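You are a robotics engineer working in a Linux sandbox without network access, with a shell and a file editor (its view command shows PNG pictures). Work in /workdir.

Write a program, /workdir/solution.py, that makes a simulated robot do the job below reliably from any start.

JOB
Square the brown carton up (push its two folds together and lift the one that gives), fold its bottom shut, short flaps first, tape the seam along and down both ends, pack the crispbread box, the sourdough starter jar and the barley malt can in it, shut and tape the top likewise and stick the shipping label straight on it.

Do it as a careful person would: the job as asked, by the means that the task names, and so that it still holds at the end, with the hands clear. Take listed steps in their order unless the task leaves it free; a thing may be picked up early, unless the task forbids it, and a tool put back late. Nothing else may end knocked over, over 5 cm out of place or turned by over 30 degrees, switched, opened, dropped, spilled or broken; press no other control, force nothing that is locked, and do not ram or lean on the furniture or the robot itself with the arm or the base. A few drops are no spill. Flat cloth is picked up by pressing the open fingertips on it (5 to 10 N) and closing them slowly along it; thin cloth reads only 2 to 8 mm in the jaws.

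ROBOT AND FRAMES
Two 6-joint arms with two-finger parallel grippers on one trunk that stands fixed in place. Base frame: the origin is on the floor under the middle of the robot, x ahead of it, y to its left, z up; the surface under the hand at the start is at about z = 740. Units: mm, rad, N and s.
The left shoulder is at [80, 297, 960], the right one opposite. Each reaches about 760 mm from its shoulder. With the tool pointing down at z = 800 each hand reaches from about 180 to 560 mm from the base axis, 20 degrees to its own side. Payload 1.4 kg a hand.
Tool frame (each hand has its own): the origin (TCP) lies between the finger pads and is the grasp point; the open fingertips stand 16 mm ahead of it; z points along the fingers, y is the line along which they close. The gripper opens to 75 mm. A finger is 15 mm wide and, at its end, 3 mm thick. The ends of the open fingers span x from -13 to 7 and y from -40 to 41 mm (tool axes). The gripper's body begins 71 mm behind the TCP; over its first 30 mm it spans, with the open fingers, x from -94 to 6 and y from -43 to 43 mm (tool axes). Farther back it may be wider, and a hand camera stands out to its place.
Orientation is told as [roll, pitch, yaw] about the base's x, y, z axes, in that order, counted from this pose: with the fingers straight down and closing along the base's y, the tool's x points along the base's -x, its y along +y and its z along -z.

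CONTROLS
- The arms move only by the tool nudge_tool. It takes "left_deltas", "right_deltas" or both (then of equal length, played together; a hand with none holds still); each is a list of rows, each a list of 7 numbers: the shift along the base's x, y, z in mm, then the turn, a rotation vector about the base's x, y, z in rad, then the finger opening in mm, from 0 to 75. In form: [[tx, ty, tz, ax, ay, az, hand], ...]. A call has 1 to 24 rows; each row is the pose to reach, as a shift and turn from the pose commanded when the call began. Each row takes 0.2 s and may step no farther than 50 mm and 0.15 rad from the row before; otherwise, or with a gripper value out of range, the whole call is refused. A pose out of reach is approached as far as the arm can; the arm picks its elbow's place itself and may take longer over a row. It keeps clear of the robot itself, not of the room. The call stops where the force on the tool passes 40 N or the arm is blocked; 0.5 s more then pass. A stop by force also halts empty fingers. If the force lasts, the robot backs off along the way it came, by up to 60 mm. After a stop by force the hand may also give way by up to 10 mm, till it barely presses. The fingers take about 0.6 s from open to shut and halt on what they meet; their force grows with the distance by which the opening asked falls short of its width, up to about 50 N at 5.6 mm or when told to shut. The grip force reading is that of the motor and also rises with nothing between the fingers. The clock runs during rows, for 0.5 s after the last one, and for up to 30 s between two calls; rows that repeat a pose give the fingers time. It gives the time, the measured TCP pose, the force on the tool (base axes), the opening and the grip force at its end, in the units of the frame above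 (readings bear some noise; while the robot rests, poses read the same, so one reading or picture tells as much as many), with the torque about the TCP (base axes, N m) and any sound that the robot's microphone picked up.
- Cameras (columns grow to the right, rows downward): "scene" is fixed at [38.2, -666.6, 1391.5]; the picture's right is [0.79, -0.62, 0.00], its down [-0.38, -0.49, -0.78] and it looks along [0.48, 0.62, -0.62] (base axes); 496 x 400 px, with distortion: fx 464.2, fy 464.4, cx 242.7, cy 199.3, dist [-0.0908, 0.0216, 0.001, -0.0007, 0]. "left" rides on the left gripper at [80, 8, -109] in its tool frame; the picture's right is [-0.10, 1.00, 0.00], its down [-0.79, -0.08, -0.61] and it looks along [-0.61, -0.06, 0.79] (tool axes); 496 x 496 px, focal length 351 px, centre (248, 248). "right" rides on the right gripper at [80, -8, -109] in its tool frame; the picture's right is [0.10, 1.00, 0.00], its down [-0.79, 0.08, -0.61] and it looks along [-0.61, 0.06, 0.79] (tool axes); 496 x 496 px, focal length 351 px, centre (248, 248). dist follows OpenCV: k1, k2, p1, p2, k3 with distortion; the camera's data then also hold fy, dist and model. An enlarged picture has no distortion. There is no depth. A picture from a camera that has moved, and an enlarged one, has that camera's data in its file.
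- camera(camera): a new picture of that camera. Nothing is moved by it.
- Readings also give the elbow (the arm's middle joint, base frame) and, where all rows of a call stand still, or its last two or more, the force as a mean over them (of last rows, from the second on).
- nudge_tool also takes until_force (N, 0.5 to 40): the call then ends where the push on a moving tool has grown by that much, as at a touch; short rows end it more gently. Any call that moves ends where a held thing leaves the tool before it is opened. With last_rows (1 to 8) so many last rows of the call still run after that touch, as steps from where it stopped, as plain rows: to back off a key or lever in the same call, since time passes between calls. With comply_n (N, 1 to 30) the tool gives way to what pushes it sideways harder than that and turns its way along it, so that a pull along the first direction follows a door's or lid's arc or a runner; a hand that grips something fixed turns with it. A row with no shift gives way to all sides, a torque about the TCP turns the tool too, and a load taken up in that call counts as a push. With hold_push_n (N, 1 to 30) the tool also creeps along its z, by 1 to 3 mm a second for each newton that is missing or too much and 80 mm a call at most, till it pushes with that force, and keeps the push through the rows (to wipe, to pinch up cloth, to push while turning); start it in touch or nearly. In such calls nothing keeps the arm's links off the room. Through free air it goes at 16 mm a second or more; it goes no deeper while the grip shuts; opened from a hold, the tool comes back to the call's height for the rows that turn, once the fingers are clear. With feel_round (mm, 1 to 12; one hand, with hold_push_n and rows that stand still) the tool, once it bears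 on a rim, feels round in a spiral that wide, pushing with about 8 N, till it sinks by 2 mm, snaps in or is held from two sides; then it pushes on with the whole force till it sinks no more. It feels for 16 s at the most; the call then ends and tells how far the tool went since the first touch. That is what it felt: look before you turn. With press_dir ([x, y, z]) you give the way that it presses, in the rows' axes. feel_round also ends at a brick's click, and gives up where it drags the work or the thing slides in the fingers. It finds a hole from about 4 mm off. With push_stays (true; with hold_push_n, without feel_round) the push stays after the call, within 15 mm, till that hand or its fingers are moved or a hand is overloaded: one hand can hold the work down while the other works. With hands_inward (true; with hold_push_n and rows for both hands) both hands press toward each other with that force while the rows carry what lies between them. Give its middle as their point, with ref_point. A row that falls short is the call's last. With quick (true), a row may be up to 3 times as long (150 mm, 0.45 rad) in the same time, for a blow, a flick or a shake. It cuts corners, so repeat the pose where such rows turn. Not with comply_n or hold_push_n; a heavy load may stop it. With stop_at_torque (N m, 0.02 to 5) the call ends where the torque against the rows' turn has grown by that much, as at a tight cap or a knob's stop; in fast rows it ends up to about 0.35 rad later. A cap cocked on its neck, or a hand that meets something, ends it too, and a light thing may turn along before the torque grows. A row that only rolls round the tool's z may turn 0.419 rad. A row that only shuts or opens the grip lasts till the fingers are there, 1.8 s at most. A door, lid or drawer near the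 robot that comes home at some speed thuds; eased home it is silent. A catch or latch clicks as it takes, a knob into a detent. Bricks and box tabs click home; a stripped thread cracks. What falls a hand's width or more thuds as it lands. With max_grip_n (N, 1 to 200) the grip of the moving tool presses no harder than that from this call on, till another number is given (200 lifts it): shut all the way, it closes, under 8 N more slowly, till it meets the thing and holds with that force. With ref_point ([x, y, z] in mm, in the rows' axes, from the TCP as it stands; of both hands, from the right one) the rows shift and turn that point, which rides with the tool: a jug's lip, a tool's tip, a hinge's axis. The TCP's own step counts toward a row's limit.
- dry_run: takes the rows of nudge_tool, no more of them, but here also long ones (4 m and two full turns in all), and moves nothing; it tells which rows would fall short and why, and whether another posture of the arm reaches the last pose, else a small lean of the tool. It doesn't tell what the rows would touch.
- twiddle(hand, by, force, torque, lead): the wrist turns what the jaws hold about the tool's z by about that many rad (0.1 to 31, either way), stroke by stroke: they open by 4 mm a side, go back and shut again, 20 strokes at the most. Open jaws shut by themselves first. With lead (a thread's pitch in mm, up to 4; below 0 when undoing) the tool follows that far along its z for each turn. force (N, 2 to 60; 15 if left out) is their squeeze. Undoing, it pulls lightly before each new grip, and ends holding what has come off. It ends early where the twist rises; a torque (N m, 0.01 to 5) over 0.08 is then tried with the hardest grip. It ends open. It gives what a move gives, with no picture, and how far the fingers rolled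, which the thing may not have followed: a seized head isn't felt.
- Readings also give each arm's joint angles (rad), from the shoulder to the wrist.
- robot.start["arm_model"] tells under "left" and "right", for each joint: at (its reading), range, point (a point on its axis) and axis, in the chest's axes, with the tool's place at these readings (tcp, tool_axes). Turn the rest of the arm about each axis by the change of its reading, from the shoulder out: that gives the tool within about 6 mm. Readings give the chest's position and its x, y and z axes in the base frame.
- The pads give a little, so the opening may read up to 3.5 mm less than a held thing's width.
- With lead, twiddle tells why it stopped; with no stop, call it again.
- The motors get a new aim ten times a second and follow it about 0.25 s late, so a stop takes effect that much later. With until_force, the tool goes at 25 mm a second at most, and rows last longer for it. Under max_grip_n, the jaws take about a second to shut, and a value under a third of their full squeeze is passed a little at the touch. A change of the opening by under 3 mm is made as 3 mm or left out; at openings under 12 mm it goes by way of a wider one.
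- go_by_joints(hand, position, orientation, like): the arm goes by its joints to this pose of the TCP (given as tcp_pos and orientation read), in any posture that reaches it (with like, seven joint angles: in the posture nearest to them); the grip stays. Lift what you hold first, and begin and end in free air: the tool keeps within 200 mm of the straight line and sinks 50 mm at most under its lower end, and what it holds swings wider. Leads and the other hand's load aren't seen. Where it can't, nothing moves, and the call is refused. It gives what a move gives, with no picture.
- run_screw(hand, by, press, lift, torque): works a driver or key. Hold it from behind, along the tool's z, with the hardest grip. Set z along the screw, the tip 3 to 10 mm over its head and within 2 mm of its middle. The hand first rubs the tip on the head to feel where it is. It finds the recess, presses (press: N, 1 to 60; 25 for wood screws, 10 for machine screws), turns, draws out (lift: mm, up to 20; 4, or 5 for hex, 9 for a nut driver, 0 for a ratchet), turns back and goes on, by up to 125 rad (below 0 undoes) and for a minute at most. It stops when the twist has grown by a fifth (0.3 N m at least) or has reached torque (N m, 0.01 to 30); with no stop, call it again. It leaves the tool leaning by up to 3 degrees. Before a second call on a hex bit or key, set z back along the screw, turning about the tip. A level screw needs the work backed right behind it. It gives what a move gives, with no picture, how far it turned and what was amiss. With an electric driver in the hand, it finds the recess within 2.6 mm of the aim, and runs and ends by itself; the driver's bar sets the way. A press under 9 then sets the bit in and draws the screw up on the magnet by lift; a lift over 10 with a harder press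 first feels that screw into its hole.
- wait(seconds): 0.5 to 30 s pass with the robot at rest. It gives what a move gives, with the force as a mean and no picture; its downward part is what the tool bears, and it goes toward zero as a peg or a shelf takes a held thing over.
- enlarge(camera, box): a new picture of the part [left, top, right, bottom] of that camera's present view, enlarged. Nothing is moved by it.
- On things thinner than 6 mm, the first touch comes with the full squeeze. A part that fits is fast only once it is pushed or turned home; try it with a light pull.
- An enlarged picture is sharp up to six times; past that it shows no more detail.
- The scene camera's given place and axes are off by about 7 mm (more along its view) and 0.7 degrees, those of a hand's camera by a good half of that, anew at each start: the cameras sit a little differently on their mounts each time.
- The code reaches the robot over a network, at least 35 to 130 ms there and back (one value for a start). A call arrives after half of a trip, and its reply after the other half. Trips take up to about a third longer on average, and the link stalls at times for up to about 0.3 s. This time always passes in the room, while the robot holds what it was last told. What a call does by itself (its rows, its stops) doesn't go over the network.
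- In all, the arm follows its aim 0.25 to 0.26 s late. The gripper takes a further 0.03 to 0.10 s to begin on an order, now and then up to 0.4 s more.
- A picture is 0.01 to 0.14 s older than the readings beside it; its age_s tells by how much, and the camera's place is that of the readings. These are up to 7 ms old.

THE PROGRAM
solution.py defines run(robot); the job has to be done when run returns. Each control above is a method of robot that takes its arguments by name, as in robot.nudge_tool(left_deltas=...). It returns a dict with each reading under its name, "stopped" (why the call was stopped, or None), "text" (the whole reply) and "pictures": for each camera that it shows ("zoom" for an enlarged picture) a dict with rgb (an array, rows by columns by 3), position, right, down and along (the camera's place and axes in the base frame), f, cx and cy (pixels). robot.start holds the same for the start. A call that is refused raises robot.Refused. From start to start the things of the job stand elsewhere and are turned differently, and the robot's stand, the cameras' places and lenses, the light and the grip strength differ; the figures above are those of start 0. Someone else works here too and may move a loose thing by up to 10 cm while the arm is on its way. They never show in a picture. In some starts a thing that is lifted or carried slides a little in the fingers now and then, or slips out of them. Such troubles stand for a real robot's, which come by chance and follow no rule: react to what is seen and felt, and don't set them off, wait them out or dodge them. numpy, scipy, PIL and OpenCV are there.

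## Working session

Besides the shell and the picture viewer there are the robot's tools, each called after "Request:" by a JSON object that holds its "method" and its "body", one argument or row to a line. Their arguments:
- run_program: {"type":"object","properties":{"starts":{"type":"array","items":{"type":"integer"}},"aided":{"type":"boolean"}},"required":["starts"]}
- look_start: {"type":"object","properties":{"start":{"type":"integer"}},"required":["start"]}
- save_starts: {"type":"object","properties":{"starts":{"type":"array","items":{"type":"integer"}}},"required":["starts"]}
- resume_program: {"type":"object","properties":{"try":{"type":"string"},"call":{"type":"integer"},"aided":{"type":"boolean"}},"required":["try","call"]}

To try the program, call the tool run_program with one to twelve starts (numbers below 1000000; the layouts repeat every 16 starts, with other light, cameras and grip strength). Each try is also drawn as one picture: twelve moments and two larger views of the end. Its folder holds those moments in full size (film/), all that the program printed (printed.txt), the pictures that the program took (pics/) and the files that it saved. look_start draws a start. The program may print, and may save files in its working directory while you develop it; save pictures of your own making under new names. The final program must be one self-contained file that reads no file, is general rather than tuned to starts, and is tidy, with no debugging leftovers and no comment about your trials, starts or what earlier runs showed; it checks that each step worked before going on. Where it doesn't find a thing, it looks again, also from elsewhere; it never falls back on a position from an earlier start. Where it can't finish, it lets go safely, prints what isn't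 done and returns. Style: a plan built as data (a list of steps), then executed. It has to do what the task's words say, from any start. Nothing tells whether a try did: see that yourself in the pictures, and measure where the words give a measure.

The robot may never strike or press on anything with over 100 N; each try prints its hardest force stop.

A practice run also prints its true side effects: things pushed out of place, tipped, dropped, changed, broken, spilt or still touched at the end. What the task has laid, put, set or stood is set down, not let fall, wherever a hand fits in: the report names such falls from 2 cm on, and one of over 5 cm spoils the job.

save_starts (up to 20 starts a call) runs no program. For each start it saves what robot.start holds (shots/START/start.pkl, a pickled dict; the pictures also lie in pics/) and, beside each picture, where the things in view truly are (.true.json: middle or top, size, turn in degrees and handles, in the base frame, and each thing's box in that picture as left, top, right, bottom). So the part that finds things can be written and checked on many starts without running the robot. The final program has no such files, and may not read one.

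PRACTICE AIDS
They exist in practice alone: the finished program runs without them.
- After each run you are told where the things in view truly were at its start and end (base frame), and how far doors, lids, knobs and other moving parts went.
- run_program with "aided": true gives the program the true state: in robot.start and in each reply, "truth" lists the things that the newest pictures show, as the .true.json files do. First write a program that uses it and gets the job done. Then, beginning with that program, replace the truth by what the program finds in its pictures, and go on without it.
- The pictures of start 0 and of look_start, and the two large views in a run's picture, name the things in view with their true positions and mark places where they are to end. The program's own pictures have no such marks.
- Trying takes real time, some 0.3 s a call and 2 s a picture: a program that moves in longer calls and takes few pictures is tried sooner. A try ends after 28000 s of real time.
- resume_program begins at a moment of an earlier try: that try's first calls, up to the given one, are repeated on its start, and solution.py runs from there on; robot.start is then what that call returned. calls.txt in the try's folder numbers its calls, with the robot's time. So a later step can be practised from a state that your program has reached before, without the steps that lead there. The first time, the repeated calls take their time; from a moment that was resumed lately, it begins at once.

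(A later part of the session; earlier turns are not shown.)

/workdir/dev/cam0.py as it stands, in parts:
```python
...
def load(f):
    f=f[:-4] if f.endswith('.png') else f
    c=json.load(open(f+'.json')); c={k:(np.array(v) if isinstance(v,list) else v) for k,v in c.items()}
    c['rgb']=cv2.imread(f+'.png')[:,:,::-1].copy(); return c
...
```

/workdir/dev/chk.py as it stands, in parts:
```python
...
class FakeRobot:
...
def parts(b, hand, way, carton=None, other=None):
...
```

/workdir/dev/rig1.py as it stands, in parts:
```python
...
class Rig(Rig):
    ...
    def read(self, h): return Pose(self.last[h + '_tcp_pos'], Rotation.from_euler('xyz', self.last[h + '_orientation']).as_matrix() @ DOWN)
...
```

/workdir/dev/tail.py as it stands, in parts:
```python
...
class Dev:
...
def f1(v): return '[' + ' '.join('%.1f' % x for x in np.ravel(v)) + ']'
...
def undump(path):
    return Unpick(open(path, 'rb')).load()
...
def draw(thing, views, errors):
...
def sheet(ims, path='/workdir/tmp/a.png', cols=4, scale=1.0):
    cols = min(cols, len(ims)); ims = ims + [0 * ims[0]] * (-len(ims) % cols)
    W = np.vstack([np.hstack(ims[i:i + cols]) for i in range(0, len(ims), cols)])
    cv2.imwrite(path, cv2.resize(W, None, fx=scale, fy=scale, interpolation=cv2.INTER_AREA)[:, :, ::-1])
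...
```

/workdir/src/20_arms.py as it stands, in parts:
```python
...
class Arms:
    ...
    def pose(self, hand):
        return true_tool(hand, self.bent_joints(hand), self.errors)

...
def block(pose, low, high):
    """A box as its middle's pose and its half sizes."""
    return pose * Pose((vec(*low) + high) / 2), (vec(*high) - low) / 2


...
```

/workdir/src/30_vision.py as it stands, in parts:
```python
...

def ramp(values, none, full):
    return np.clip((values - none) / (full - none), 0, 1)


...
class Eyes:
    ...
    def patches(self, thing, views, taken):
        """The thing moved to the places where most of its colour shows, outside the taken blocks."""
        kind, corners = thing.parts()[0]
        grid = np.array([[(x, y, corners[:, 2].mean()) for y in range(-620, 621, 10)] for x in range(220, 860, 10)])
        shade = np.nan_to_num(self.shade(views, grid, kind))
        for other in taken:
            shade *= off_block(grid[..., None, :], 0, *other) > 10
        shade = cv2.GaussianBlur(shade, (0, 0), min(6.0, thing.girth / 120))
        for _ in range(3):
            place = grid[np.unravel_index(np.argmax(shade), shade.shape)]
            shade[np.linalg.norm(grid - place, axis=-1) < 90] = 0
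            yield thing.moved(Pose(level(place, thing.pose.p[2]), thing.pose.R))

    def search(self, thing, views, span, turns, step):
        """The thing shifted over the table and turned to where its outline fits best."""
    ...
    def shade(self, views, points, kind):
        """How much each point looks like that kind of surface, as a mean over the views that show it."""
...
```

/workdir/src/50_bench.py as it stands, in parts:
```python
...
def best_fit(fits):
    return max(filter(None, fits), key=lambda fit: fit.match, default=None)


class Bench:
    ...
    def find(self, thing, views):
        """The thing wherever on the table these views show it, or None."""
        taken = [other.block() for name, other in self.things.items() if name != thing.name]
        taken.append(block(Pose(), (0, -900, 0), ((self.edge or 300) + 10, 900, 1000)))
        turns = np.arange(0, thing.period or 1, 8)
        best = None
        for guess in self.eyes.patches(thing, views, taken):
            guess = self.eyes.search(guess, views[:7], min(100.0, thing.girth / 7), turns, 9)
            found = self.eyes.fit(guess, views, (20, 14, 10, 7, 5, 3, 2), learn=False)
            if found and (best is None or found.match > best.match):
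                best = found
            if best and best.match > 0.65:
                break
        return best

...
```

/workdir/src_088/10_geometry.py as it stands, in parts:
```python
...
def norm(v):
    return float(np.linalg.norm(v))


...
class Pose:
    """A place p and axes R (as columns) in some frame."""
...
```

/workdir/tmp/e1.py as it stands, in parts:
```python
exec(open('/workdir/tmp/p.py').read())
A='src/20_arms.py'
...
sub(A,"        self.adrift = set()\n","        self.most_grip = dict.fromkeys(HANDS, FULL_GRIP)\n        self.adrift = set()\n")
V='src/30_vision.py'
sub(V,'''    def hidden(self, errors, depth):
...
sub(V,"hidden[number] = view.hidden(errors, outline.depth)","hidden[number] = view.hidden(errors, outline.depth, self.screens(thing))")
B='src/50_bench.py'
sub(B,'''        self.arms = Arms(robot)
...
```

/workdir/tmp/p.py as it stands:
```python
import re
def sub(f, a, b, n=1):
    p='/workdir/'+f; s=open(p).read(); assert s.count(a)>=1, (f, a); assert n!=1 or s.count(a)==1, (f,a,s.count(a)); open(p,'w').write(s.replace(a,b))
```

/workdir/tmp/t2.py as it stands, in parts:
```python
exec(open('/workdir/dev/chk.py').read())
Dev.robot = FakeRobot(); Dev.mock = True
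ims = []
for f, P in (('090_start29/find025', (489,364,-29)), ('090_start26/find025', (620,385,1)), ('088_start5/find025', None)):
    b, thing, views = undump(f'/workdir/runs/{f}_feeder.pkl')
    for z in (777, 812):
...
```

View /workdir/tmp/a.png

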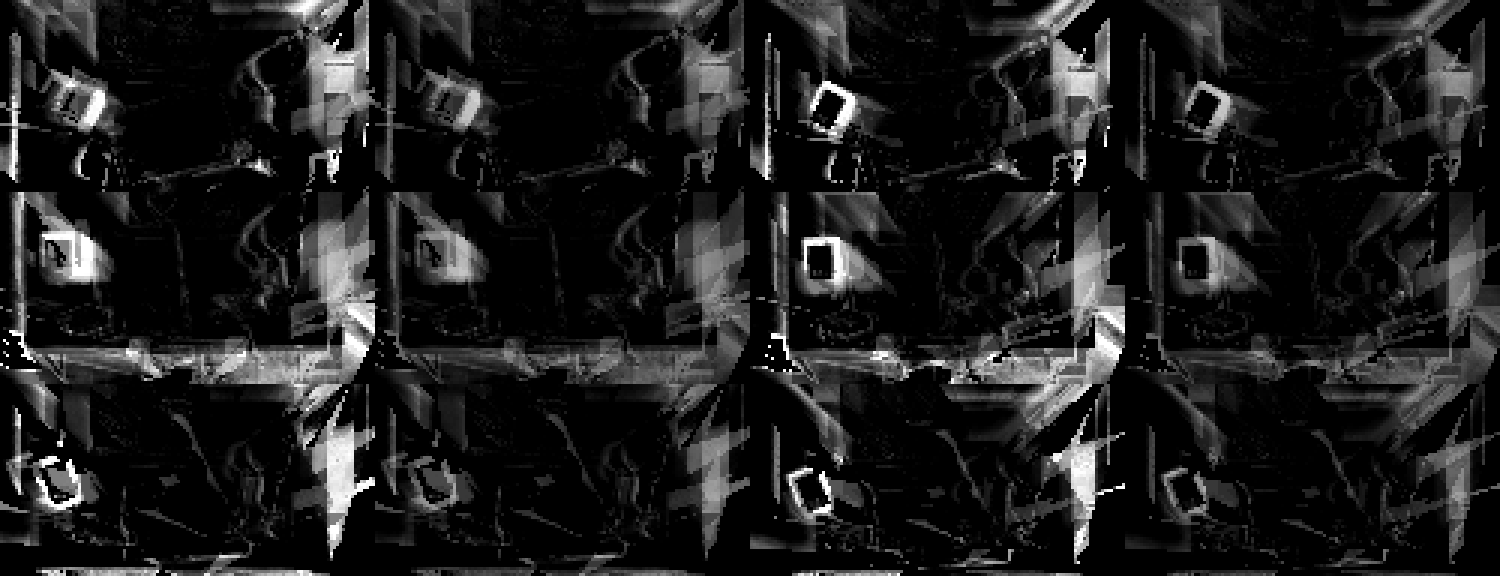

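```bash
cd /workdir; cat > tmp/e.py <<'E'
exec(open('/workdir/tmp/p.py').read())
sub('src/30_vision.py', '''        kind, corners = thing.parts()[0]
        grid = np.array([[(x, y, corners[:, 2].mean()) for y in range(-620, 621, 10)] for x in range(220, 860, 10)])
''', '''        (kind, corners), framing = thing.parts()[0], 'pale' in dict(thing.parts())
        height = corners[:, 2].max() if framing else corners[:, 2].mean()
        grid = np.array([[(x, y, height) for y in range(-620, 621, 10)] for x in range(220, 860, 10)])
''')
sub('src/30_vision.py', '''        shade = cv2.GaussianBlur(shade, (0, 0), min(6.0, thing.girth / 120))
        for _ in range(3):
            place = grid[np.unravel_index(np.argmax(shade), shade.shape)]
            shade[np.linalg.norm(grid - place, axis=-1) < 90] = 0
''', '''        shade = cv2.filter2D(shade, -1, RING) if framing else cv2.GaussianBlur(shade, (0, 0), min(6.0, thing.girth / 120))
        for _ in range(4):
            place = grid[np.unravel_index(np.argmax(shade), shade.shape)]
            shade[np.linalg.norm(grid - place, axis=-1) < 90] = -1
''')
sub('src/30_vision.py', '''def ramp(values, none, full):''', '''def band(inner, outer):
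    """A filter that takes the mean between two radii, on a grid of 10 mm."""
    radius = np.hypot(*np.mgrid[-110:111:10, -110:111:10])
    inside = (inner <= radius) & (radius < outer)
    return inside / inside.sum()


RING = band(45, 68) - 0.7 * band(0, 30) - 0.4 * band(85, 110)


def ramp(values, none, full):''')
sub('src/50_bench.py', '''        turns = np.arange(0, thing.period or 1, 8)
        best = None
        for guess in self.eyes.patches(thing, views, taken):
            guess = self.eyes.search(guess, views[:7], min(100.0, thing.girth / 7), turns, 9)
            found = self.eyes.fit(guess, views, (20, 14, 10, 7, 5, 3, 2), learn=False)
            if found and (best is None or found.match > best.match):
                best = found
            if best and best.match > 0.65:
''', '''        quarters = np.array_split(np.arange(0, thing.period or 1, 7.5), thing.period // 90 or 1)
        best = None
        for patch in self.eyes.patches(thing, views, taken):
            guesses = [self.eyes.search(patch, views[:7], min(100.0, thing.girth / 7), turns, 9) for turns in quarters]
            best = best_fit([best] + [self.eyes.fit(guess, views, (20, 14, 10, 7, 5, 3, 2), learn=False) for guess in guesses])
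            if best and best.match > 0.65:
''')
E
python3 tmp/e.py; cat > tmp/t1.py <<'E'
exec(open('/workdir/dev/chk.py').read())
Dev.robot = FakeRobot(); Dev.mock = True
ims = []
for f, P in (('090_start29/find025', (489,364,-29)), ('090_start29/find083', (489,364,-29)), ('090_start26/find025', (620,385,1)), ('088_start5/find025', (0,0,0))):
    b, thing, views = undump(f'/workdir/runs/{f}_feeder.pkl'); b.eyes.things = b.things
    taken = [o.block() for n, o in b.things.items() if n != thing.name] + [block(Pose(), (0, -900, 0), ((b.edge or 300) + 10, 900, 1000))]
    print(f, 'edge', b.edge, P, [f1(g.pose.p) for g in b.eyes.patches(thing, views, taken)])
    fit = b.eyes.fit
    def spy(t, *a, **k):
        t.least_match = 0; r = fit(t, *a, **k); print('     ', f1(t.pose.p), round(t.pose.yaw), r and (f1(r.pose.p), round(r.pose.yaw), round(r.match, 2))); return r
    b.eyes.fit = spy
    t0 = time.time(); r = b.find(thing, views); print('  ->', r and (f1(r.pose.p), r.pose.yaw, r.match), time.time() - t0)
    ims += draw(r, [views[i] for i in (0, 2, 4, 5)], b.arms.errors)
sheet(ims, scale=0.7)
E
rm -f tmp/a.png; python3 tmp/t1.py
```

```text
090_start29/find025 edge 210.0 (489, 364, -29) ['[500.0 350.0 815.0]', '[280.0 620.0 815.0]', '[850.0 -350.0 815.0]', '[390.0 620.0 815.0]']
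      [497.1 338.1 815.0] 60 ('[503.7 341.3 815.0]', 61, np.float64(0.31))
      [515.1 347.1 815.0] 150 ('[516.0 348.3 815.0]', 151, np.float64(0.5))
      [515.1 374.1 815.0] -112 ('[522.3 374.4 815.0]', -119, np.float64(0.47))
      [488.1 365.1 815.0] -30 ('[488.1 364.1 815.0]', -29, np.float64(0.8))
  -> ('[488.1 364.1 815.0]', -28.739044841042805, np.float64(0.8043478260869565)) 3.046041965484619
090_start29/find083 edge 210.0 (489, 364, -29) ['[500.0 350.0 815.0]', '[280.0 620.0 815.0]', '[850.0 -350.0 815.0]', '[390.0 620.0 815.0]']
      [497.1 338.1 815.0] 60 ('[503.7 341.2 815.0]', 61, np.float64(0.34))
      [515.1 347.1 815.0] 150 ('[516.0 348.2 815.0]', 151, np.float64(0.52))
      [515.1 374.1 815.0] -112 ('[522.1 374.1 815.0]', -119, np.float64(0.48))
      [488.1 365.1 815.0] -30 ('[488.0 364.0 815.0]', -29, np.float64(0.83))
  -> ('[488.0 364.0 815.0]', -29.027657325414673, np.float64(0.832)) 2.9883999824523926
090_start26/find025 edge 355.0 (620, 385, 1) ['[640.0 380.0 815.0]', '[660.0 480.0 815.0]', '[650.0 -430.0 815.0]', '[740.0 380.0 815.0]']
      [619.1 386.1 815.0] 0 ('[616.8 386.0 815.0]', 1, np.float64(0.6))
      [646.1 368.1 815.0] 90 ('[652.6 362.8 815.0]', 92, np.float64(0.37))
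      [673.1 386.1 815.0] -173 ('[678.1 386.9 815.0]', -179, np.float64(0.46))
      [637.1 404.1 815.0] -83 ('[634.0 407.8 815.0]', -72, np.float64(0.4))
      [729.1 459.1 815.0] 0 None
      [729.1 432.1 815.0] 90 None
      [648.1 405.1 815.0] -98 ('[645.0 405.9 815.0]', -97, np.float64(0.38))
      [639.1 405.1 815.0] -83 ('[633.9 407.7 815.0]', -72, np.float64(0.39))
      [719.1 -450.9 815.0] 7 None
      [719.1 -459.9 815.0] 90 None
      [665.1 -369.9 815.0] -173 ('[656.1 -371.7 815.0]', -176, np.float64(0.12))
      [719.1 -441.9 815.0] -8 None
      [773.1 440.1 815.0] 82 None
      [674.1 377.1 815.0] 172 ('[678.4 386.9 815.0]', -179, np.float64(0.46))
      [674.1 386.1 815.0] 180 ('[678.4 387.0 815.0]', -179, np.float64(0.46))
      [665.1 404.1 815.0] -83 ('[637.6 406.5 815.0]', -74, np.float64(0.33))
  -> ('[616.8 386.0 815.0]', 0.921732889572163, np.float64(0.6036866359447005)) 9.322413206100464
088_start5/find025 edge 255.0 (0, 0, 0) ['[500.0 420.0 815.0]', '[850.0 -300.0 815.0]', '[550.0 -550.0 815.0]', '[850.0 -420.0 815.0]']
      [488.1 417.1 815.0] 23 ('[491.6 414.3 815.0]', 23, np.float64(0.81))
      [533.1 399.1 815.0] 120 ('[536.0 399.7 815.0]', 120, np.float64(0.45))
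      [542.1 435.1 815.0] -158 ('[548.2 438.7 815.0]', -157, np.float64(0.68))
      [506.1 453.1 815.0] -60 ('[513.8 451.9 815.0]', -67, np.float64(0.52))
  -> ('[491.6 414.3 815.0]', 23.05326997217742, np.float64(0.8088235294117647)) 2.426908493041992
```

View /workdir/tmp/a.png

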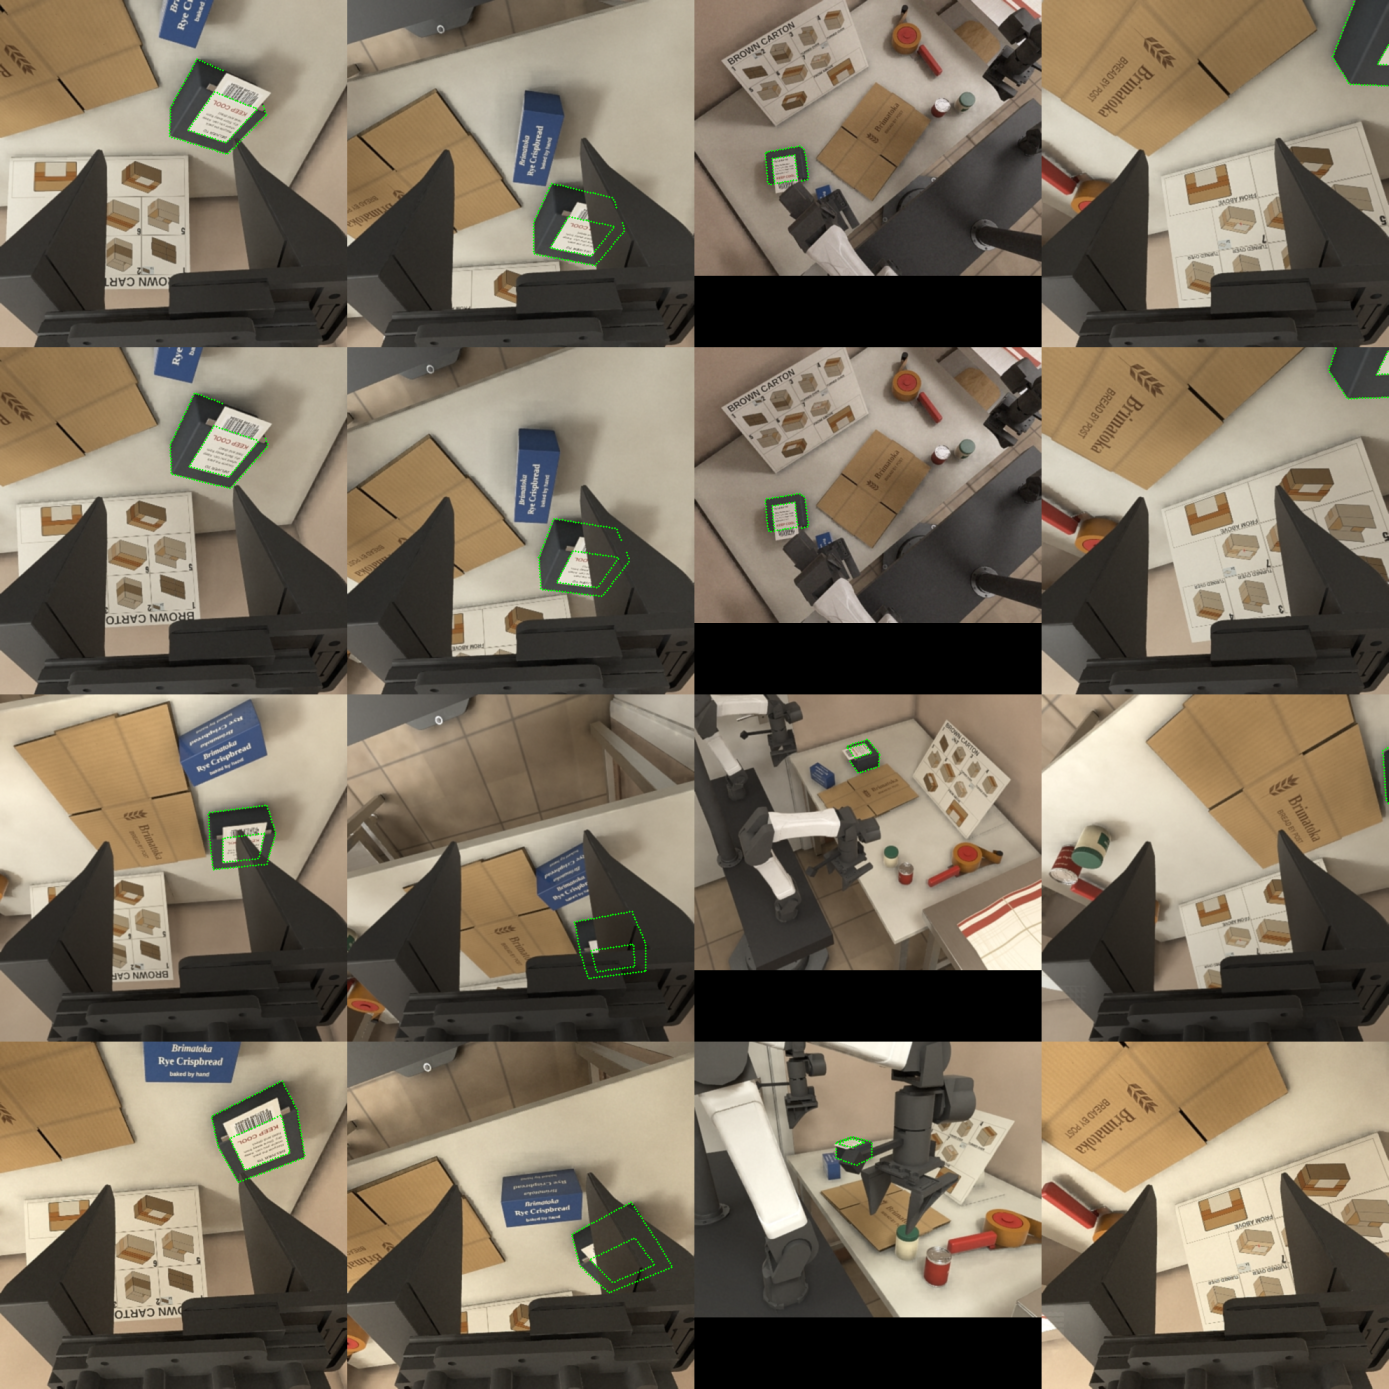

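```bash
cd /workdir; cat src/87_label.py; sed -n 150,409p src/20_arms.py
```

```text
# ---------------------------------------------------------------- the label

LABEL = Thing('shipping label', FEEDER.shapes[1:], (-57, -38, 0), (57, 38, 1), 180)
HANGING_LABEL = Load(balls=[(x, 0, z, 26) for x in (-20, 20) for z in (30, 60, 90)])
# Where the fingertips go, along the label and above it, as they lay it down from its far end on.
LAYING = ((-24, 85), (-26, 55), (-32, 40), (-38, 25), (-41, 15), (-42, 8))


def at_label(pose, swing, along, height, gap=None, tilt=18, roll=0, pace=7):
    """The Way that has the left hand's jaws over and under the near end of a label with that pose."""
    R = pose.R @ turn(Y, tilt) @ turn(X, roll) @ tool_axes(heading(swing), Y)
    return {'left': Way(placed(pose((along, 0, height)), R), gap, pace=pace)}


def take_label(bench):
    """Pinches the end that stands out from the feeder and peels the label off."""
    def pinch(feeder, roll, swing, tilt):
        stations = ((-80, 55, 40), (-76, tilt / 6, 40), (-42, tilt / 6, 40), (-36, 25, 0), (-22, 100, 0))
        return [at_label(feeder.pose, swing, *station, tilt, roll, 10) for station in stations]

    def plan(feeder):
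        slants = itertools.product((0, -12), (0, -15, -30), (14, 18, 10, 22, 26, 30, 36))
        return max((pinch(feeder, *slant) for slant in slants), key=lambda stages: min(15, bench.ease(stages, [feeder.name])))

    arms = bench.arms
    bring_round(bench)
    bench.go({'right': HOME['right']})
    stages = approach(bench, plan, FEEDER.name, math.inf)
    arms.run(*stages[1:3])
    arms.heard = ''
    arms.grip(['left'], 0)
    pinched = LABEL.moved(arms.aim('left').inv() * bench.things[FEEDER.name].pose)
    arms.run(*stages[3:])
    if 'snap' not in arms.heard and arms.opening('left') < 0.2:
        raise Trouble('the fingers have missed the label')
    bench.held['left'], arms.load['left'] = pinched, HANGING_LABEL


def label_spot(carton):
    """Lengthwise on the left long flap."""
    return carton.lid() * lying(0, -33, 0, 180)


def label_miss(bench, hands):
    """The pose of the label on the lid in the axes of its spot, or None where it is not seen."""
    label = LABEL.moved(label_spot(bench.carton))
    found = bench.measure(label, bench.views(label, hands))
    return found and label.pose.inv() * found.pose


def on_label(pose, hand, along, across, height, force=0.0):
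    """The Way that has closed fingertips on the label."""
    R, low = (down(pose.yaw + 88, 45, -20), 7) if hand == 'right' else (down(pose.yaw - 20, 15), 2)
    return {hand: Way(placed(pose((along, across, height + low)), R), 0, -force * Z, pace=9, rest=2 * (force > 0))}


def lay_label(bench):
    """Lays the label on lightly, so that it can still be put right, and presses its far end before letting go."""
    arms = bench.arms
    if 'left' not in bench.held:
        return
    swing = math.degrees(math.asin(bench.held['left'].pose.R[2, 1]))
    approach(bench, lambda carton: [at_label(label_spot(carton), swing, -24, 110)], leeway=math.inf)
    aim = spot = label_spot(bench.carton)
    for tries_left in (2, 1, 0):
        arms.run(*[at_label(aim, swing, *station) for station in LAYING])
        miss = label_miss(bench, ['left'])
        if not tries_left or miss is None or norm(miss.p) < 8 and abs(miss.yaw) < 3:
            break
        arms.run(*[at_label(aim, swing, *station) for station in LAYING[::-1]])
        aim = aim * miss.inv()
    bench.go(on_label(spot, 'right', 42, -8, 35))
    arms.run(on_label(spot, 'right', 42, -8, 5), on_label(spot, 'right', 42, -8, 0, 6))
    bench.release('left')
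    arms.grip(['left'], 14)
    arms.run(at_label(aim, swing, -62, 11), at_label(aim, swing, -76, 13))
    arms.run(on_label(spot, 'right', 42, -8, 5), on_label(spot, 'right', 42, -8, 35))


def press_label(bench):
    """Dabs the label down all over; a rubbing fingertip would drag the carton along."""
    bench.inspect()
    miss = label_miss(bench, HANDS)
    if miss is None:
        raise Trouble('the label is not on the carton')
    bench.go({'right': HOME['right']})
    approach(bench, lambda carton: [on_label(label_spot(carton) * miss, 'left', 50, 0, 35)])
    pose = label_spot(bench.carton) * miss
    dabs = [(way * along, across) for way, across in ((-1, 0), (1, 25), (-1, -25)) for along in range(-48, 49, 16)]
    bench.arms.run(*[on_label(pose, 'left', *dab, *press) for dab in dabs for press in ((8,), (0, 8), (8,))])
    bench.inspect()
    miss = label_miss(bench, HANDS)
    if miss is None or abs(miss.yaw) > 6:
        raise Trouble('the label is not straight on the carton')
    def spread(self, stages):
        """Cuts stages (each a dict of hand: Way) into short steps."""
        last, gaps, steps = dict(self.goal), dict(self.gap), []
        for stage in stages:
            count = 1
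            for hand, way in stage.items():
                shift, angle = last[hand].pose.gap_to(way.pose)
                push = norm(self.give(hand, way) - self.give(hand, Way(way.pose, None, last[hand].force, last[hand].at)))
                count = max(count, math.ceil(max(shift / way.pace, angle / min(0.13, 0.04 + way.pace / 400), push / 22) - 0.01))
                gaps[hand] = gaps[hand] if way.gap is None else way.gap
            for i in range(count + max(way.rest for way in stage.values())):
                share = min(1.0, (i + 1) / count)
                steps.append({hand: last[hand].toward(way, share, gaps[hand]) for hand, way in stage.items()})
            last.update(stage)
        return steps

    def first_of(self, steps):
        """As many steps as one call takes: a push that grows much within a call would count as a blocked arm."""
        before = {hand: self.give(hand, self.goal[hand]) for hand in HANDS}
        for count, step in enumerate(steps[1:24], 1):
            if any(norm(self.give(hand, way) - before[hand]) > 36 for hand, way in step.items()):
                return steps[:count]
        return steps[:24]

    def rows_for(self, steps):
        """For each row and each hand that it moves: the pose to command, the Way and the joints' drag."""
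        sent, drag, rows = dict(self.sent), dict(self.drag), []
        joints = {hand: self.joints(hand, self.aim(hand))[0] for hand in HANDS}
        for number, step in enumerate(steps):
            wanted, count = {}, 1
            for hand, way in step.items():
                q, room = self.joints(hand, way.pose)
                if room < -0.2:
                    raise Trouble(f'the {hand} hand cannot reach {way.pose.p.round()}')
                drag[hand] = np.clip(drag[hand] + (q - joints[hand]) / 0.002, -1, 1)
                joints[hand] = q
                wanted[hand] = tool_at(hand, self.command_for(hand, q, way, drag[hand]))
                shift, angle = sent[hand].gap_to(wanted[hand])
                count = max(count, math.ceil(max(shift / 49, angle / 0.147)))
            rows += [(number, {hand: (sent[hand].toward(wanted[hand], (i + 1) / count), step[hand], drag[hand])
                               for hand in step}) for i in range(count)]
            sent.update(wanted)
        return rows

    def deltas(self, hand, rows):
        """The hand's rows for the robot, and its state after each of them."""
        sent, way = self.sent[hand], self.goal[hand]
        states = [(sent, Way(way.pose, self.gap[hand], way.force, way.at), self.drag[hand])]
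        for _, row in rows:
            states.append(row.get(hand, states[-1]))
        return [[*map(float, pose.p - sent.p), *map(float, rotvec(pose.R @ sent.R.T)), float(way.gap)]
                for pose, way, _ in states[1:]], states

    def run(self, *stages, **options):
        """Takes the hands through the stages. It goes on when the robot stops for card that leaves the fingers."""
        steps, shortfalls = self.spread(stages), 0
        while steps:
            rows = self.rows_for(self.first_of(steps))
            while len(rows) > 24:
                rows = [row for row in rows if row[0] < rows[24][0]] or rows[:24]
            moves = {hand: self.deltas(hand, rows) for hand in HANDS if any(hand in row for _, row in rows)}
            reply = self.call('nudge_tool', **{hand + '_deltas': move[0] for hand, move in moves.items()}, **options)
            short = {hand: (int(row), float(by)) for hand, row, by in
                     re.findall(r'(\w+) hand out of reach.*?row (\d+).*?short by ([\d.]+)', reply['text'])}
            last = [int(row) for row in re.findall(r'row (\d+)', reply['stopped'] or '')]
            last = min(last + [row for row, _ in short.values()] + [len(rows)])
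            for hand, (_, states) in moves.items():
                self.sent[hand], self.goal[hand], self.drag[hand] = states[last]
                self.gap[hand] = self.goal[hand].gap
                if hand in short:
                    step = states[last - 1][0].gap_to(self.sent[hand])[0]
                    self.sent[hand] = self.sent[hand].toward(states[last - 1][0], short[hand][1] / max(step, short[hand][1], 1))
                    self.adrift.add(hand)
            steps = steps[rows[last - 1][0] + 1:]
            if reply['stopped']:
                steps = self.after_stop(reply['stopped']) + steps
            shortfalls += bool(short or reply['stopped'])
            if shortfalls > 6:
                raise Trouble('the arms cannot go that way')

    def after_stop(self, reason):
        """A stop leaves both hands commanded to where they are. Gives the steps that take them back to their goals."""
        goals = dict(self.goal)
        for hand in HANDS:
            self.take_stock(hand)
        self.adrift.update(HANDS)
        if 'left the tool' not in reason or any(self.load[hand].weight and f'{hand} hand' in reason for hand in HANDS):
            raise Trouble(reason.split(';')[0])
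        return self.spread([goals])

    def grip(self, hands, gap, width=0.0, force=FULL_GRIP):
        """Sets the fingers, and waits till they are there, have met something that wide or stand still."""
        limit = {'max_grip_n': force} if any(self.most_grip[hand] != force for hand in hands) else {}
        self.most_grip.update(dict.fromkeys(hands, force))
        for _ in range(5):
            before = {hand: self.opening(hand) for hand in hands}
            self.run({hand: Way(way.pose, gap, way.force, way.at, rest=2) for hand, way in self.goal.items() if hand in hands}, **limit)
            if all(abs(self.opening(hand) - gap) < width + 2 or abs(self.opening(hand) - before[hand]) < 0.5 for hand in hands):
                break

    def ease_off(self):
        """Ends all pushes, and draws the hands a little away from where they work."""
        for hand in HANDS:
            pose, along = self.pose(hand), self.pose(hand).R[:, 2]
            self.run({hand: Way(pose, pace=15, rest=1)})
            if self.load[hand].balls.size:
                shifts = [100 * Z, 50 * Z]
            else:
                shifts = [35 * Z - 60 * along, -60 * along, 40 * Z, -25 * along]
                if self.opening(hand) > self.gap[hand] + 1.5:
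                    self.grip([hand], min(75.0, self.opening(hand) + 35))
            reachable = [pose.shifted(shift) for shift in shifts if joints_for(hand, pose.shifted(shift))[1] > 0.03]
            self.run(*[{hand: Way(away, pace=12)} for away in reachable[:1]])

    def settle(self, *hands):
        """In free air: takes out the error that the joints' friction has left."""
        for _ in range(2):
            hands = [hand for hand in hands if self.miss(hand) > 2]
            for hand in hands:
                miss = self.joints(hand, self.aim(hand))[0] - self.joints(hand, self.pose(hand))[0]
                miss = np.where(np.abs(miss) > 0.0025, miss, 0).clip(-0.02, 0.02)
                self.trim[hand] = self.trim[hand] + np.where(miss * self.drag[hand] < 0, miss / 2, miss)
                self.drag[hand] = np.where(miss, np.sign(miss), self.drag[hand])
            if hands:
                self.run({hand: Way(self.aim(hand), rest=1) for hand in hands})

    def regain(self):
        """In free air: makes sure again of the commanded pose after rows that fell short."""
        for hand in sorted(self.adrift):
            self.take_stock(hand)
            pose = self.sent[hand]
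            try:
                self.call('go_by_joints', hand=hand, position=list(map(float, pose.p)),
                          orientation=list(map(float, Rotation.from_matrix(pose.R @ DOWN).as_euler('xyz'))),
                          like=list(map(float, self.reply[hand + '_joint angles'])))
            except self.robot.Refused:
                continue
            self.adrift.discard(hand)


# ---------------------------------------------------------------- free ways through the room

BODY = [(Pose((45, 0, 780)), vec(115, 425, 88)), (Pose((30, 0, 880)), vec(70, 400, 25))] \
    + [(Pose(FOOT[hand]), vec(62, 62, 60)) for hand in HANDS]
HOME = {hand: Pose((235, 325 * SIDE[hand], 965), down(-12 * SIDE[hand], 3)) for hand in HANDS}


def block(pose, low, high):
    """A box as its middle's pose and its half sizes."""
    return pose * Pose((vec(*low) + high) / 2), (vec(*high) - low) / 2


def off_block(middles, radii, pose, half):
    out = np.abs(pose.inv()(middles)) - half
    return (np.linalg.norm(np.maximum(out, 0), axis=-1) + np.minimum(out.max(-1), 0) - radii).min(-1)


def off_balls(middles, radii, others, other_radii):
    apart = np.linalg.norm(middles[..., :, None, :] - others[..., None, :, :], axis=-1)
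    return (apart - radii[:, None] - other_radii).min((-1, -2))


def joint_line(stations):
    """Joint angles in small steps through the stations."""
    line = [stations[0]]
    for start, end in zip(stations, stations[1:]):
        count = max(1, math.ceil(np.max(np.abs(end - start) / vec(0.07, 0.07, 0.07, 0.1, 0.1, 0.12))))
        line += [start + (end - start) * (i + 1) / count for i in range(count)]
    return np.array(line)


class Router:
    """Finds ways for the hands that keep clear of the blocks, the robot's body and each other."""

    MARGIN = 22.0
    ARM_MARGIN = 18.0

    def __init__(self, arms, blocks):
        self.arms, self.blocks = arms, blocks

    def clearance(self, hand, q, other=None, gap=None):
        """Free distance (mm) at joint angles q; `other` are the other arm's."""
        on_tool = self.arms.on_tool(hand, gap)
        middles, radii = arm_balls(hand, q, on_tool)
        n = len(on_tool)
        free = [off_block(middles, radii, *b) for b in self.blocks]
        free += [off_block(middles[..., :n, :], radii[:n], *b) for b in BODY]
        free.append(off_balls(middles[..., :n, :], radii[:n], middles[..., n:n + 7, :], radii[n:n + 7]))
        if other is not None:
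            others = arm_balls(OTHER[hand], other, self.arms.on_tool(OTHER[hand]))
            free.append(off_balls(middles, radii, *others) - self.ARM_MARGIN)
        return np.min(free, 0)

    def between(self, joints):
        """Free distance (mm) between the two arms at these joint angles."""
        return off_balls(*[part for hand, q in joints.items() for part in arm_balls(hand, q, self.arms.on_tool(hand))])

    def shortfall(self, hand, line, other):
        """By how much a line comes nearer to things than the margin, or than its own ends do."""
        free = self.clearance(hand, line, other)
        tips = arm_chain(hand, line)[2]
        wanted = np.full(len(line), self.MARGIN)
        for end in (0, -1):
            wanted = np.minimum(wanted, free[end] - 2 + 0.2 * np.linalg.norm(tips - tips[end], axis=1))
        return float(np.max(wanted - free))

    def line(self, hand, start, end, other=None):
        def raised(q, height):
            pose = tool_at(hand, q)
            for shift in (height * Z, height * Z - 0.3 * height * pose.R[:, 2], -height * pose.R[:, 2]):
                lifted, room = joints_for(hand, pose.shifted(shift))
                if room > 0.03:
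                    return lifted
            return np.clip(q - vec(0, height / 400, 0, 0, 0, 0), *JOINT_RANGE.T)

        firsts = [[]] + [[raised(start, height)] for height in (50, 110, 180)]
        lasts = [[]] + [[raised(end, height)] for height in (50, 110, 180)]
        dice = np.random.default_rng(0)
        middles = [[], [joints_for(hand, HOME[hand])[0]]]
        middles += [[np.clip((start + end) / 2 - vec(0, 0.2, 0, 0, 0, 0) + dice.normal(0, 0.35, 6),
                             JOINT_RANGE[:, 0] + 0.1, JOINT_RANGE[:, 1] - 0.1)] for _ in range(25)]
        lines = sorted((joint_line([start] + a + b + c + [end]) for a in firsts for b in middles for c in lasts),
                       key=len)
        best = None
        for line in lines:
            short = self.shortfall(hand, line, other)
            if best is None or short < best[0]:
                best = short, line
            if short <= 0:
                break
        return best

    def stages(self, targets, pace):
        """Stages that bring the hands to their target poses: together if that is safe, else in turn."""
        starts = {hand: joints_for(hand, self.arms.aim(hand))[0] for hand in HANDS}
        ends = {hand: joints_for(hand, pose)[0] for hand, pose in targets.items()}
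        for hand, pose in targets.items():
            if joints_for(hand, pose)[1] < -0.1:
                raise Trouble(f'the {hand} hand cannot reach {pose.p.round()}')
        plans = []
        if len(targets) == 2:
            lines = {hand: self.line(hand, starts[hand], ends[hand])[1] for hand in HANDS}
            shares = np.linspace(0, 1, max(len(line) for line in lines.values()))
            lines = {hand: np.column_stack([np.interp(shares, np.linspace(0, 1, len(line)), q) for q in line.T])
                     for hand, line in lines.items()}
            plans.append((max(self.shortfall(hand, lines[hand], lines[OTHER[hand]]) for hand in HANDS),
                          [{hand: lines[hand][i] for hand in HANDS} for i in range(1, len(shares))]))
        for order in itertools.permutations(targets):
            if not plans or min(short for short, _ in plans) > 0:
                now, worst, plan = dict(starts), -math.inf, []
                for hand in order:
                    if plan:
                        worst = max(worst, min(self.between(starts), self.between(ends), 40.0) - self.between(now))
                    short, line = self.line(hand, starts[hand], ends[hand], now[OTHER[hand]])
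                    now[hand], worst, plan = ends[hand], max(worst, short), plan + [{hand: q} for q in line[1:]]
                plans.append((worst, plan))
        short, plan = min(plans, key=lambda p: p[0])
        if short > self.MARGIN:
            raise Trouble('there is no free way for the hands')
        return [{hand: Way(tool_at(hand, q), pace=pace) for hand, q in step.items()} for step in plan]
```

```bash
cd /workdir; python3 - <<'E'
import json,glob
for s in range(16):
    T={}
    for f in glob.glob(f'shots/{s}/pics/*.true.json'):
        j=json.load(open(f)); j = j if isinstance(j,list) else j.get('things',j)
        for t in j: T[t['name']]=t
    t=T.get('shipping label',{}); print(s, t.get('centre'), t.get('yaw'), end=' | ')
E
```

```text
0 [594.0, 367.0, 815.0] -102.0 | 1 [573.0, 384.0, 815.0] -74.0 | 2 [560.0, 319.0, 815.0] -61.0 | 3 [682.0, 290.0, 815.0] -84.0 | 4 [520.0, 345.0, 815.0] -90.0 | 5 [495.0, 415.0, 815.0] -67.0 | 6 [527.0, 293.0, 815.0] -90.0 | 7 [620.0, 209.0, 815.0] -93.0 | 8 [503.0, 473.0, 815.0] -58.0 | 9 [570.0, 345.0, 815.0] -90.0 | 10 [620.0, 385.0, 815.0] -89.0 | 11 [526.0, 392.0, 815.0] -113.0 | 12 [580.0, 315.0, 815.0] -95.0 | 13 [489.0, 364.0, 815.0] -119.0 | 14 [610.0, 327.0, 815.0] -98.0 | 15 [552.0, 446.0, 815.0] -100.0 | 
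```

```bash
cd /workdir; grep -n "step 20" -A14 runs/090_start28/log.txt | cut -c1-200 | head -40; sed -n '532,556p' runs/090_start28/calls.txt | tr '\n' ';'; cat dev/pics; ls runs/090_start28/pics | tail -60 | grep png | tr '\n' ' '
```

```text
337:== step 20 after call 532 clock 905.9 real 1611 take the label
338-[534]  l tip=[402.0 105.9 955.9] e=[1.7 -2.8 -0.3] eR=[-0.1 -0.2 -0.5] F=[-4.9 3.0 -2.4] gap=39.9
339-[537] see label feeder [580.5 315.7 815.0] yaw -4.7 | err [0.5 0.7 0.0] yaw -95.0 tilt 0 m=0.66 moved 1
340-[538]  l tip=[540.9 320.5 822.1] e=[2.1 1.3 3.3] eR=[0.3 -0.8 0.4] F=[-2.4 1.1 4.3] gap=39.9
341-[539]  l tip=[541.7 320.3 823.4] e=[2.9 1.1 4.5] eR=[0.0 -1.1 0.5] F=[-5.6 0.3 3.4] gap=0.0
342-[540]  l tip=[559.1 318.3 916.8] e=[0.5 0.7 1.7] eR=[-0.2 -0.5 0.4] F=[-0.7 1.5 -4.6] gap=0.0
343-TROUBLE 20 Trouble('the fingers have missed the label') take_label:2276
344-[540]  true [453.7 33.3 792.0] ex[85 53  0] ey[  0   0 100] yaw 31.9 fold 88 bbf=90 btf=90 fbf=90? ftf=90 lbf=91 ltf=94 rbf=94? rtf=90
345-Could not take the label: the fingers have missed the label.
346-== recover after call 540
347-[541]  l tip=[559.1 318.5 916.6] e=[-0.1 0.2 -0.2] eR=[0.0 -0.0 0.2] F=[0.4 0.8 -1.3] gap=0.0
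348-[542]  l tip=[506.7 321.5 979.0] e=[3.2 -1.0 5.0] eR=[0.2 -1.0 -0.1] F=[5.8 -2.0 -0.7] gap=0.0
349-[543]  r tip=[235.5 -324.9 950.0] e=[0.0 -0.6 0.7] eR=[0.0 -0.1 -0.2] F=[3.7 -1.1 1.6] gap=74.7
350-[544]  r tip=[233.6 -325.2 1008.1] e=[0.9 -0.4 -1.2] eR=[-0.2 -0.5 -0.3] F=[-3.1 2.3 -3.5] gap=74.7
351-[548] see carton [453.8 35.1 792.5] yaw 31.9 fold 88 flaps [[90, 90, 90, 90], [85, 90, 87, 90]] | err [0.1 1.7 0.5] 0.1deg fold 88 bb=90 bt=90 fb=90? ft=90 lb=91 lt=94 rb=94? rt=90 m=0.89 moved 0
--
353:== step 20 after call 548 clock 934.6 real 1653 take the label
354-[550]  l tip=[398.4 108.1 955.8] e=[-1.8 -0.9 -0.3] eR=[0.2 0.6 0.1] F=[-3.2 2.4 -1.8] gap=39.6
355-[554] see label feeder NOT FOUND; expected label feeder [580.5 315.7 815.0] yaw -4.7 | err [57.5 43.7 50.0] yaw 177.0 tilt 141
356-[554] find label feeder None
357-[559] see label feeder [579.8 315.3 815.0] yaw -4.5 | err [66.8 43.3 75.0] yaw 176.0 tilt 180 m=0.53 moved 1
358-[560]  l tip=[337.5 289.8 1022.0] e=[-0.8 0.1 1.0] eR=[0.2 0.2 0.1] F=[-0.2 1.7 -3.2] gap=39.6
359-[563]  l tip=[539.5 319.1 822.2] e=[1.5 0.4 3.3] eR=[-0.1 -0.7 0.3] F=[-3.4 1.7 2.3] gap=39.6
360-[564]  l tip=[538.0 319.4 818.4] e=[0.0 0.6 -0.2] eR=[0.0 -0.1 0.5] F=[-3.3 1.6 3.9] gap=0.0
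361-[565]  l tip=[558.8 317.9 917.0] e=[0.8 0.8 1.8] eR=[-0.0 -0.6 0.5] F=[-0.4 0.3 -4.2] gap=0.0
362-TROUBLE 20 Trouble('the fingers have missed the label') take_label:2276
363-[565]  true [453.7 33.3 792.0] ex[85 53  0] ey[  0   0 100] yaw 31.9 fold 88 bbf=90 btf=90 fbf=90? ftf=90 lbf=91 ltf=94 rbf=94? rtf=90
364-Could not take the label: the fingers have missed the label.
365-== recover after call 565
366-[566]  l tip=[558.5 318.5 916.0] e=[-0.3 0.5 -0.9] eR=[0.0 0.2 0.3] F=[-3.5 1.9 -0.7] gap=0.0
367-[567]  l tip=[505.9 320.5 978.7] e=[2.8 -1.3 4.6] eR=[-0.2 -0.9 -0.2] F=[4.5 -1.9 -1.0] gap=0.0
--
372:== step 20 after call 573 clock 982.6 real 1725 take the label
373-[575]  l tip=[397.9 107.7 954.9] e=[-1.9 -1.3 -1.2] eR=[0.3 0.7 0.0] F=[-2.9 2.0 -1.4] gap=39.6
374-[579] see label feeder NOT FOUND; expected label feeder [579.8 315.3 815.0] yaw -4.5 | err [66.8 43.3 75.0] yaw 176.0 tilt 180
375-[579] find label feeder None
376-[584] see label feeder [579.8 315.2 815.0] yaw -4.5 | err [66.8 43.2 75.0] yaw 176.0 tilt 180 m=0.54 moved 0
377-[585]  l tip=[337.8 288.8 1021.7] e=[-0.4 -0.7 0.7] eR=[-0.1 0.2 0.2] F=[0.5 1.1 -2.0] gap=39.6
378-[588]  l tip=[540.0 319.3 822.2] e=[2.0 0.7 3.3] eR=[0.3 -0.7 0.3] F=[-2.9 2.3 3.9] gap=39.6
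379-[589]  l tip=[539.4 319.3 820.2] e=[1.5 0.7 1.5] eR=[0.2 -0.3 0.3] F=[-3.5 0.8 3.7] gap=0.0
532 906.1 s enlarge;533 909.6 s nudge_tool;534 911.0 s nudge_tool;535 916.6 s nudge_tool;536 916.6 s camera;537 916.7 s enlarge;538 919.6 s nudge_tool;539 921.0 s nudge_tool;540 923.9 s nudge_tool;541 924.9 s nudge_tool;542 926.8 s nudge_tool;543 927.8 s nudge_tool;544 929.4 s nudge_tool;545 934.6 s nudge_tool;546 934.6 s camera;547 934.8 s camera;548 934.8 s enlarge;549 939.2 s nudge_tool;550 940.8 s nudge_tool;551 946.4 s nudge_tool;552 947.2 s nudge_tool;553 947.3 s camera;554 947.4 s enlarge;555 955.4 s nudge_tool;556 956.2 s nudge_tool;#!/usr/bin/env python3
"""pics RUN n n n ... [c=3] [s=400]: montage of a run's pictures"""
import cv2, glob, sys, os, numpy as np
o=dict(c=3,s=400); ims=[]; run=None
for a in sys.argv[1:]:
    if '=' in a: o[a[0]]=int(a[2:])
for a in sys.argv[1:]:
    if '=' in a: continue
    if '_' in a: run=a; continue
    calls=[int(l.split()[0]) for l in open(f'/workdir/runs/{run}/calls.txt') if l.split()[-1] in ('camera','enlarge')]
    fs=[p for p in sorted(glob.glob(f'/workdir/runs/{run}/pics/*.png'),key=lambda p:int(os.path.basename(p).split('_')[0])) if not os.path.basename(p).startswith('000')]
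    m=dict(zip(calls[::-1],fs[::-1])); f=[m[int(a)]] if int(a) in m else []
    if len(calls)!=len(fs): print('counts',len(calls),len(fs))
    if not f: print('none',a); continue
    S=o['s']; im=cv2.imread(f[0]); s=S/max(im.shape[:2]); im=cv2.resize(im,None,fx=s,fy=s,interpolation=cv2.INTER_AREA); c=np.zeros((S,S,3),np.uint8); c[:im.shape[0],:im.shape[1]]=im[:S,:S]; ims.append(c)
c=min(o['c'],len(ims)); ims+=[0*ims[0]]*(-len(ims)%c)
if os.path.exists('/workdir/tmp/a.png'): os.remove('/workdir/tmp/a.png')
cv2.imwrite('/workdir/tmp/a.png',np.vstack([np.hstack(ims[i:i+c]) for i in range(0,len(ims),c)]))
581_zoom.png 583_left.png 584_right.png 585_zoom.png 590_left.png 591_zoom.png 600_left.png 601_right.png 602_zoom.png 607_left.png 608_zoom.png 611_left.png 612_right.png 613_zoom.png 626_left.png 627_right.png 628_zoom.png 633_left.png 634_zoom.png 637_left.png 638_right.png 639_zoom.png 652_left.png 653_right.png 654_zoom.png 659_left.png 660_zoom.png 663_left.png 664_right.png 665_zoom.png 
```

```bash
cd /workdir; dev/pics 090_start28 536 537 546 548 553 554 c=3 s=480
```

```text
(no output)
```

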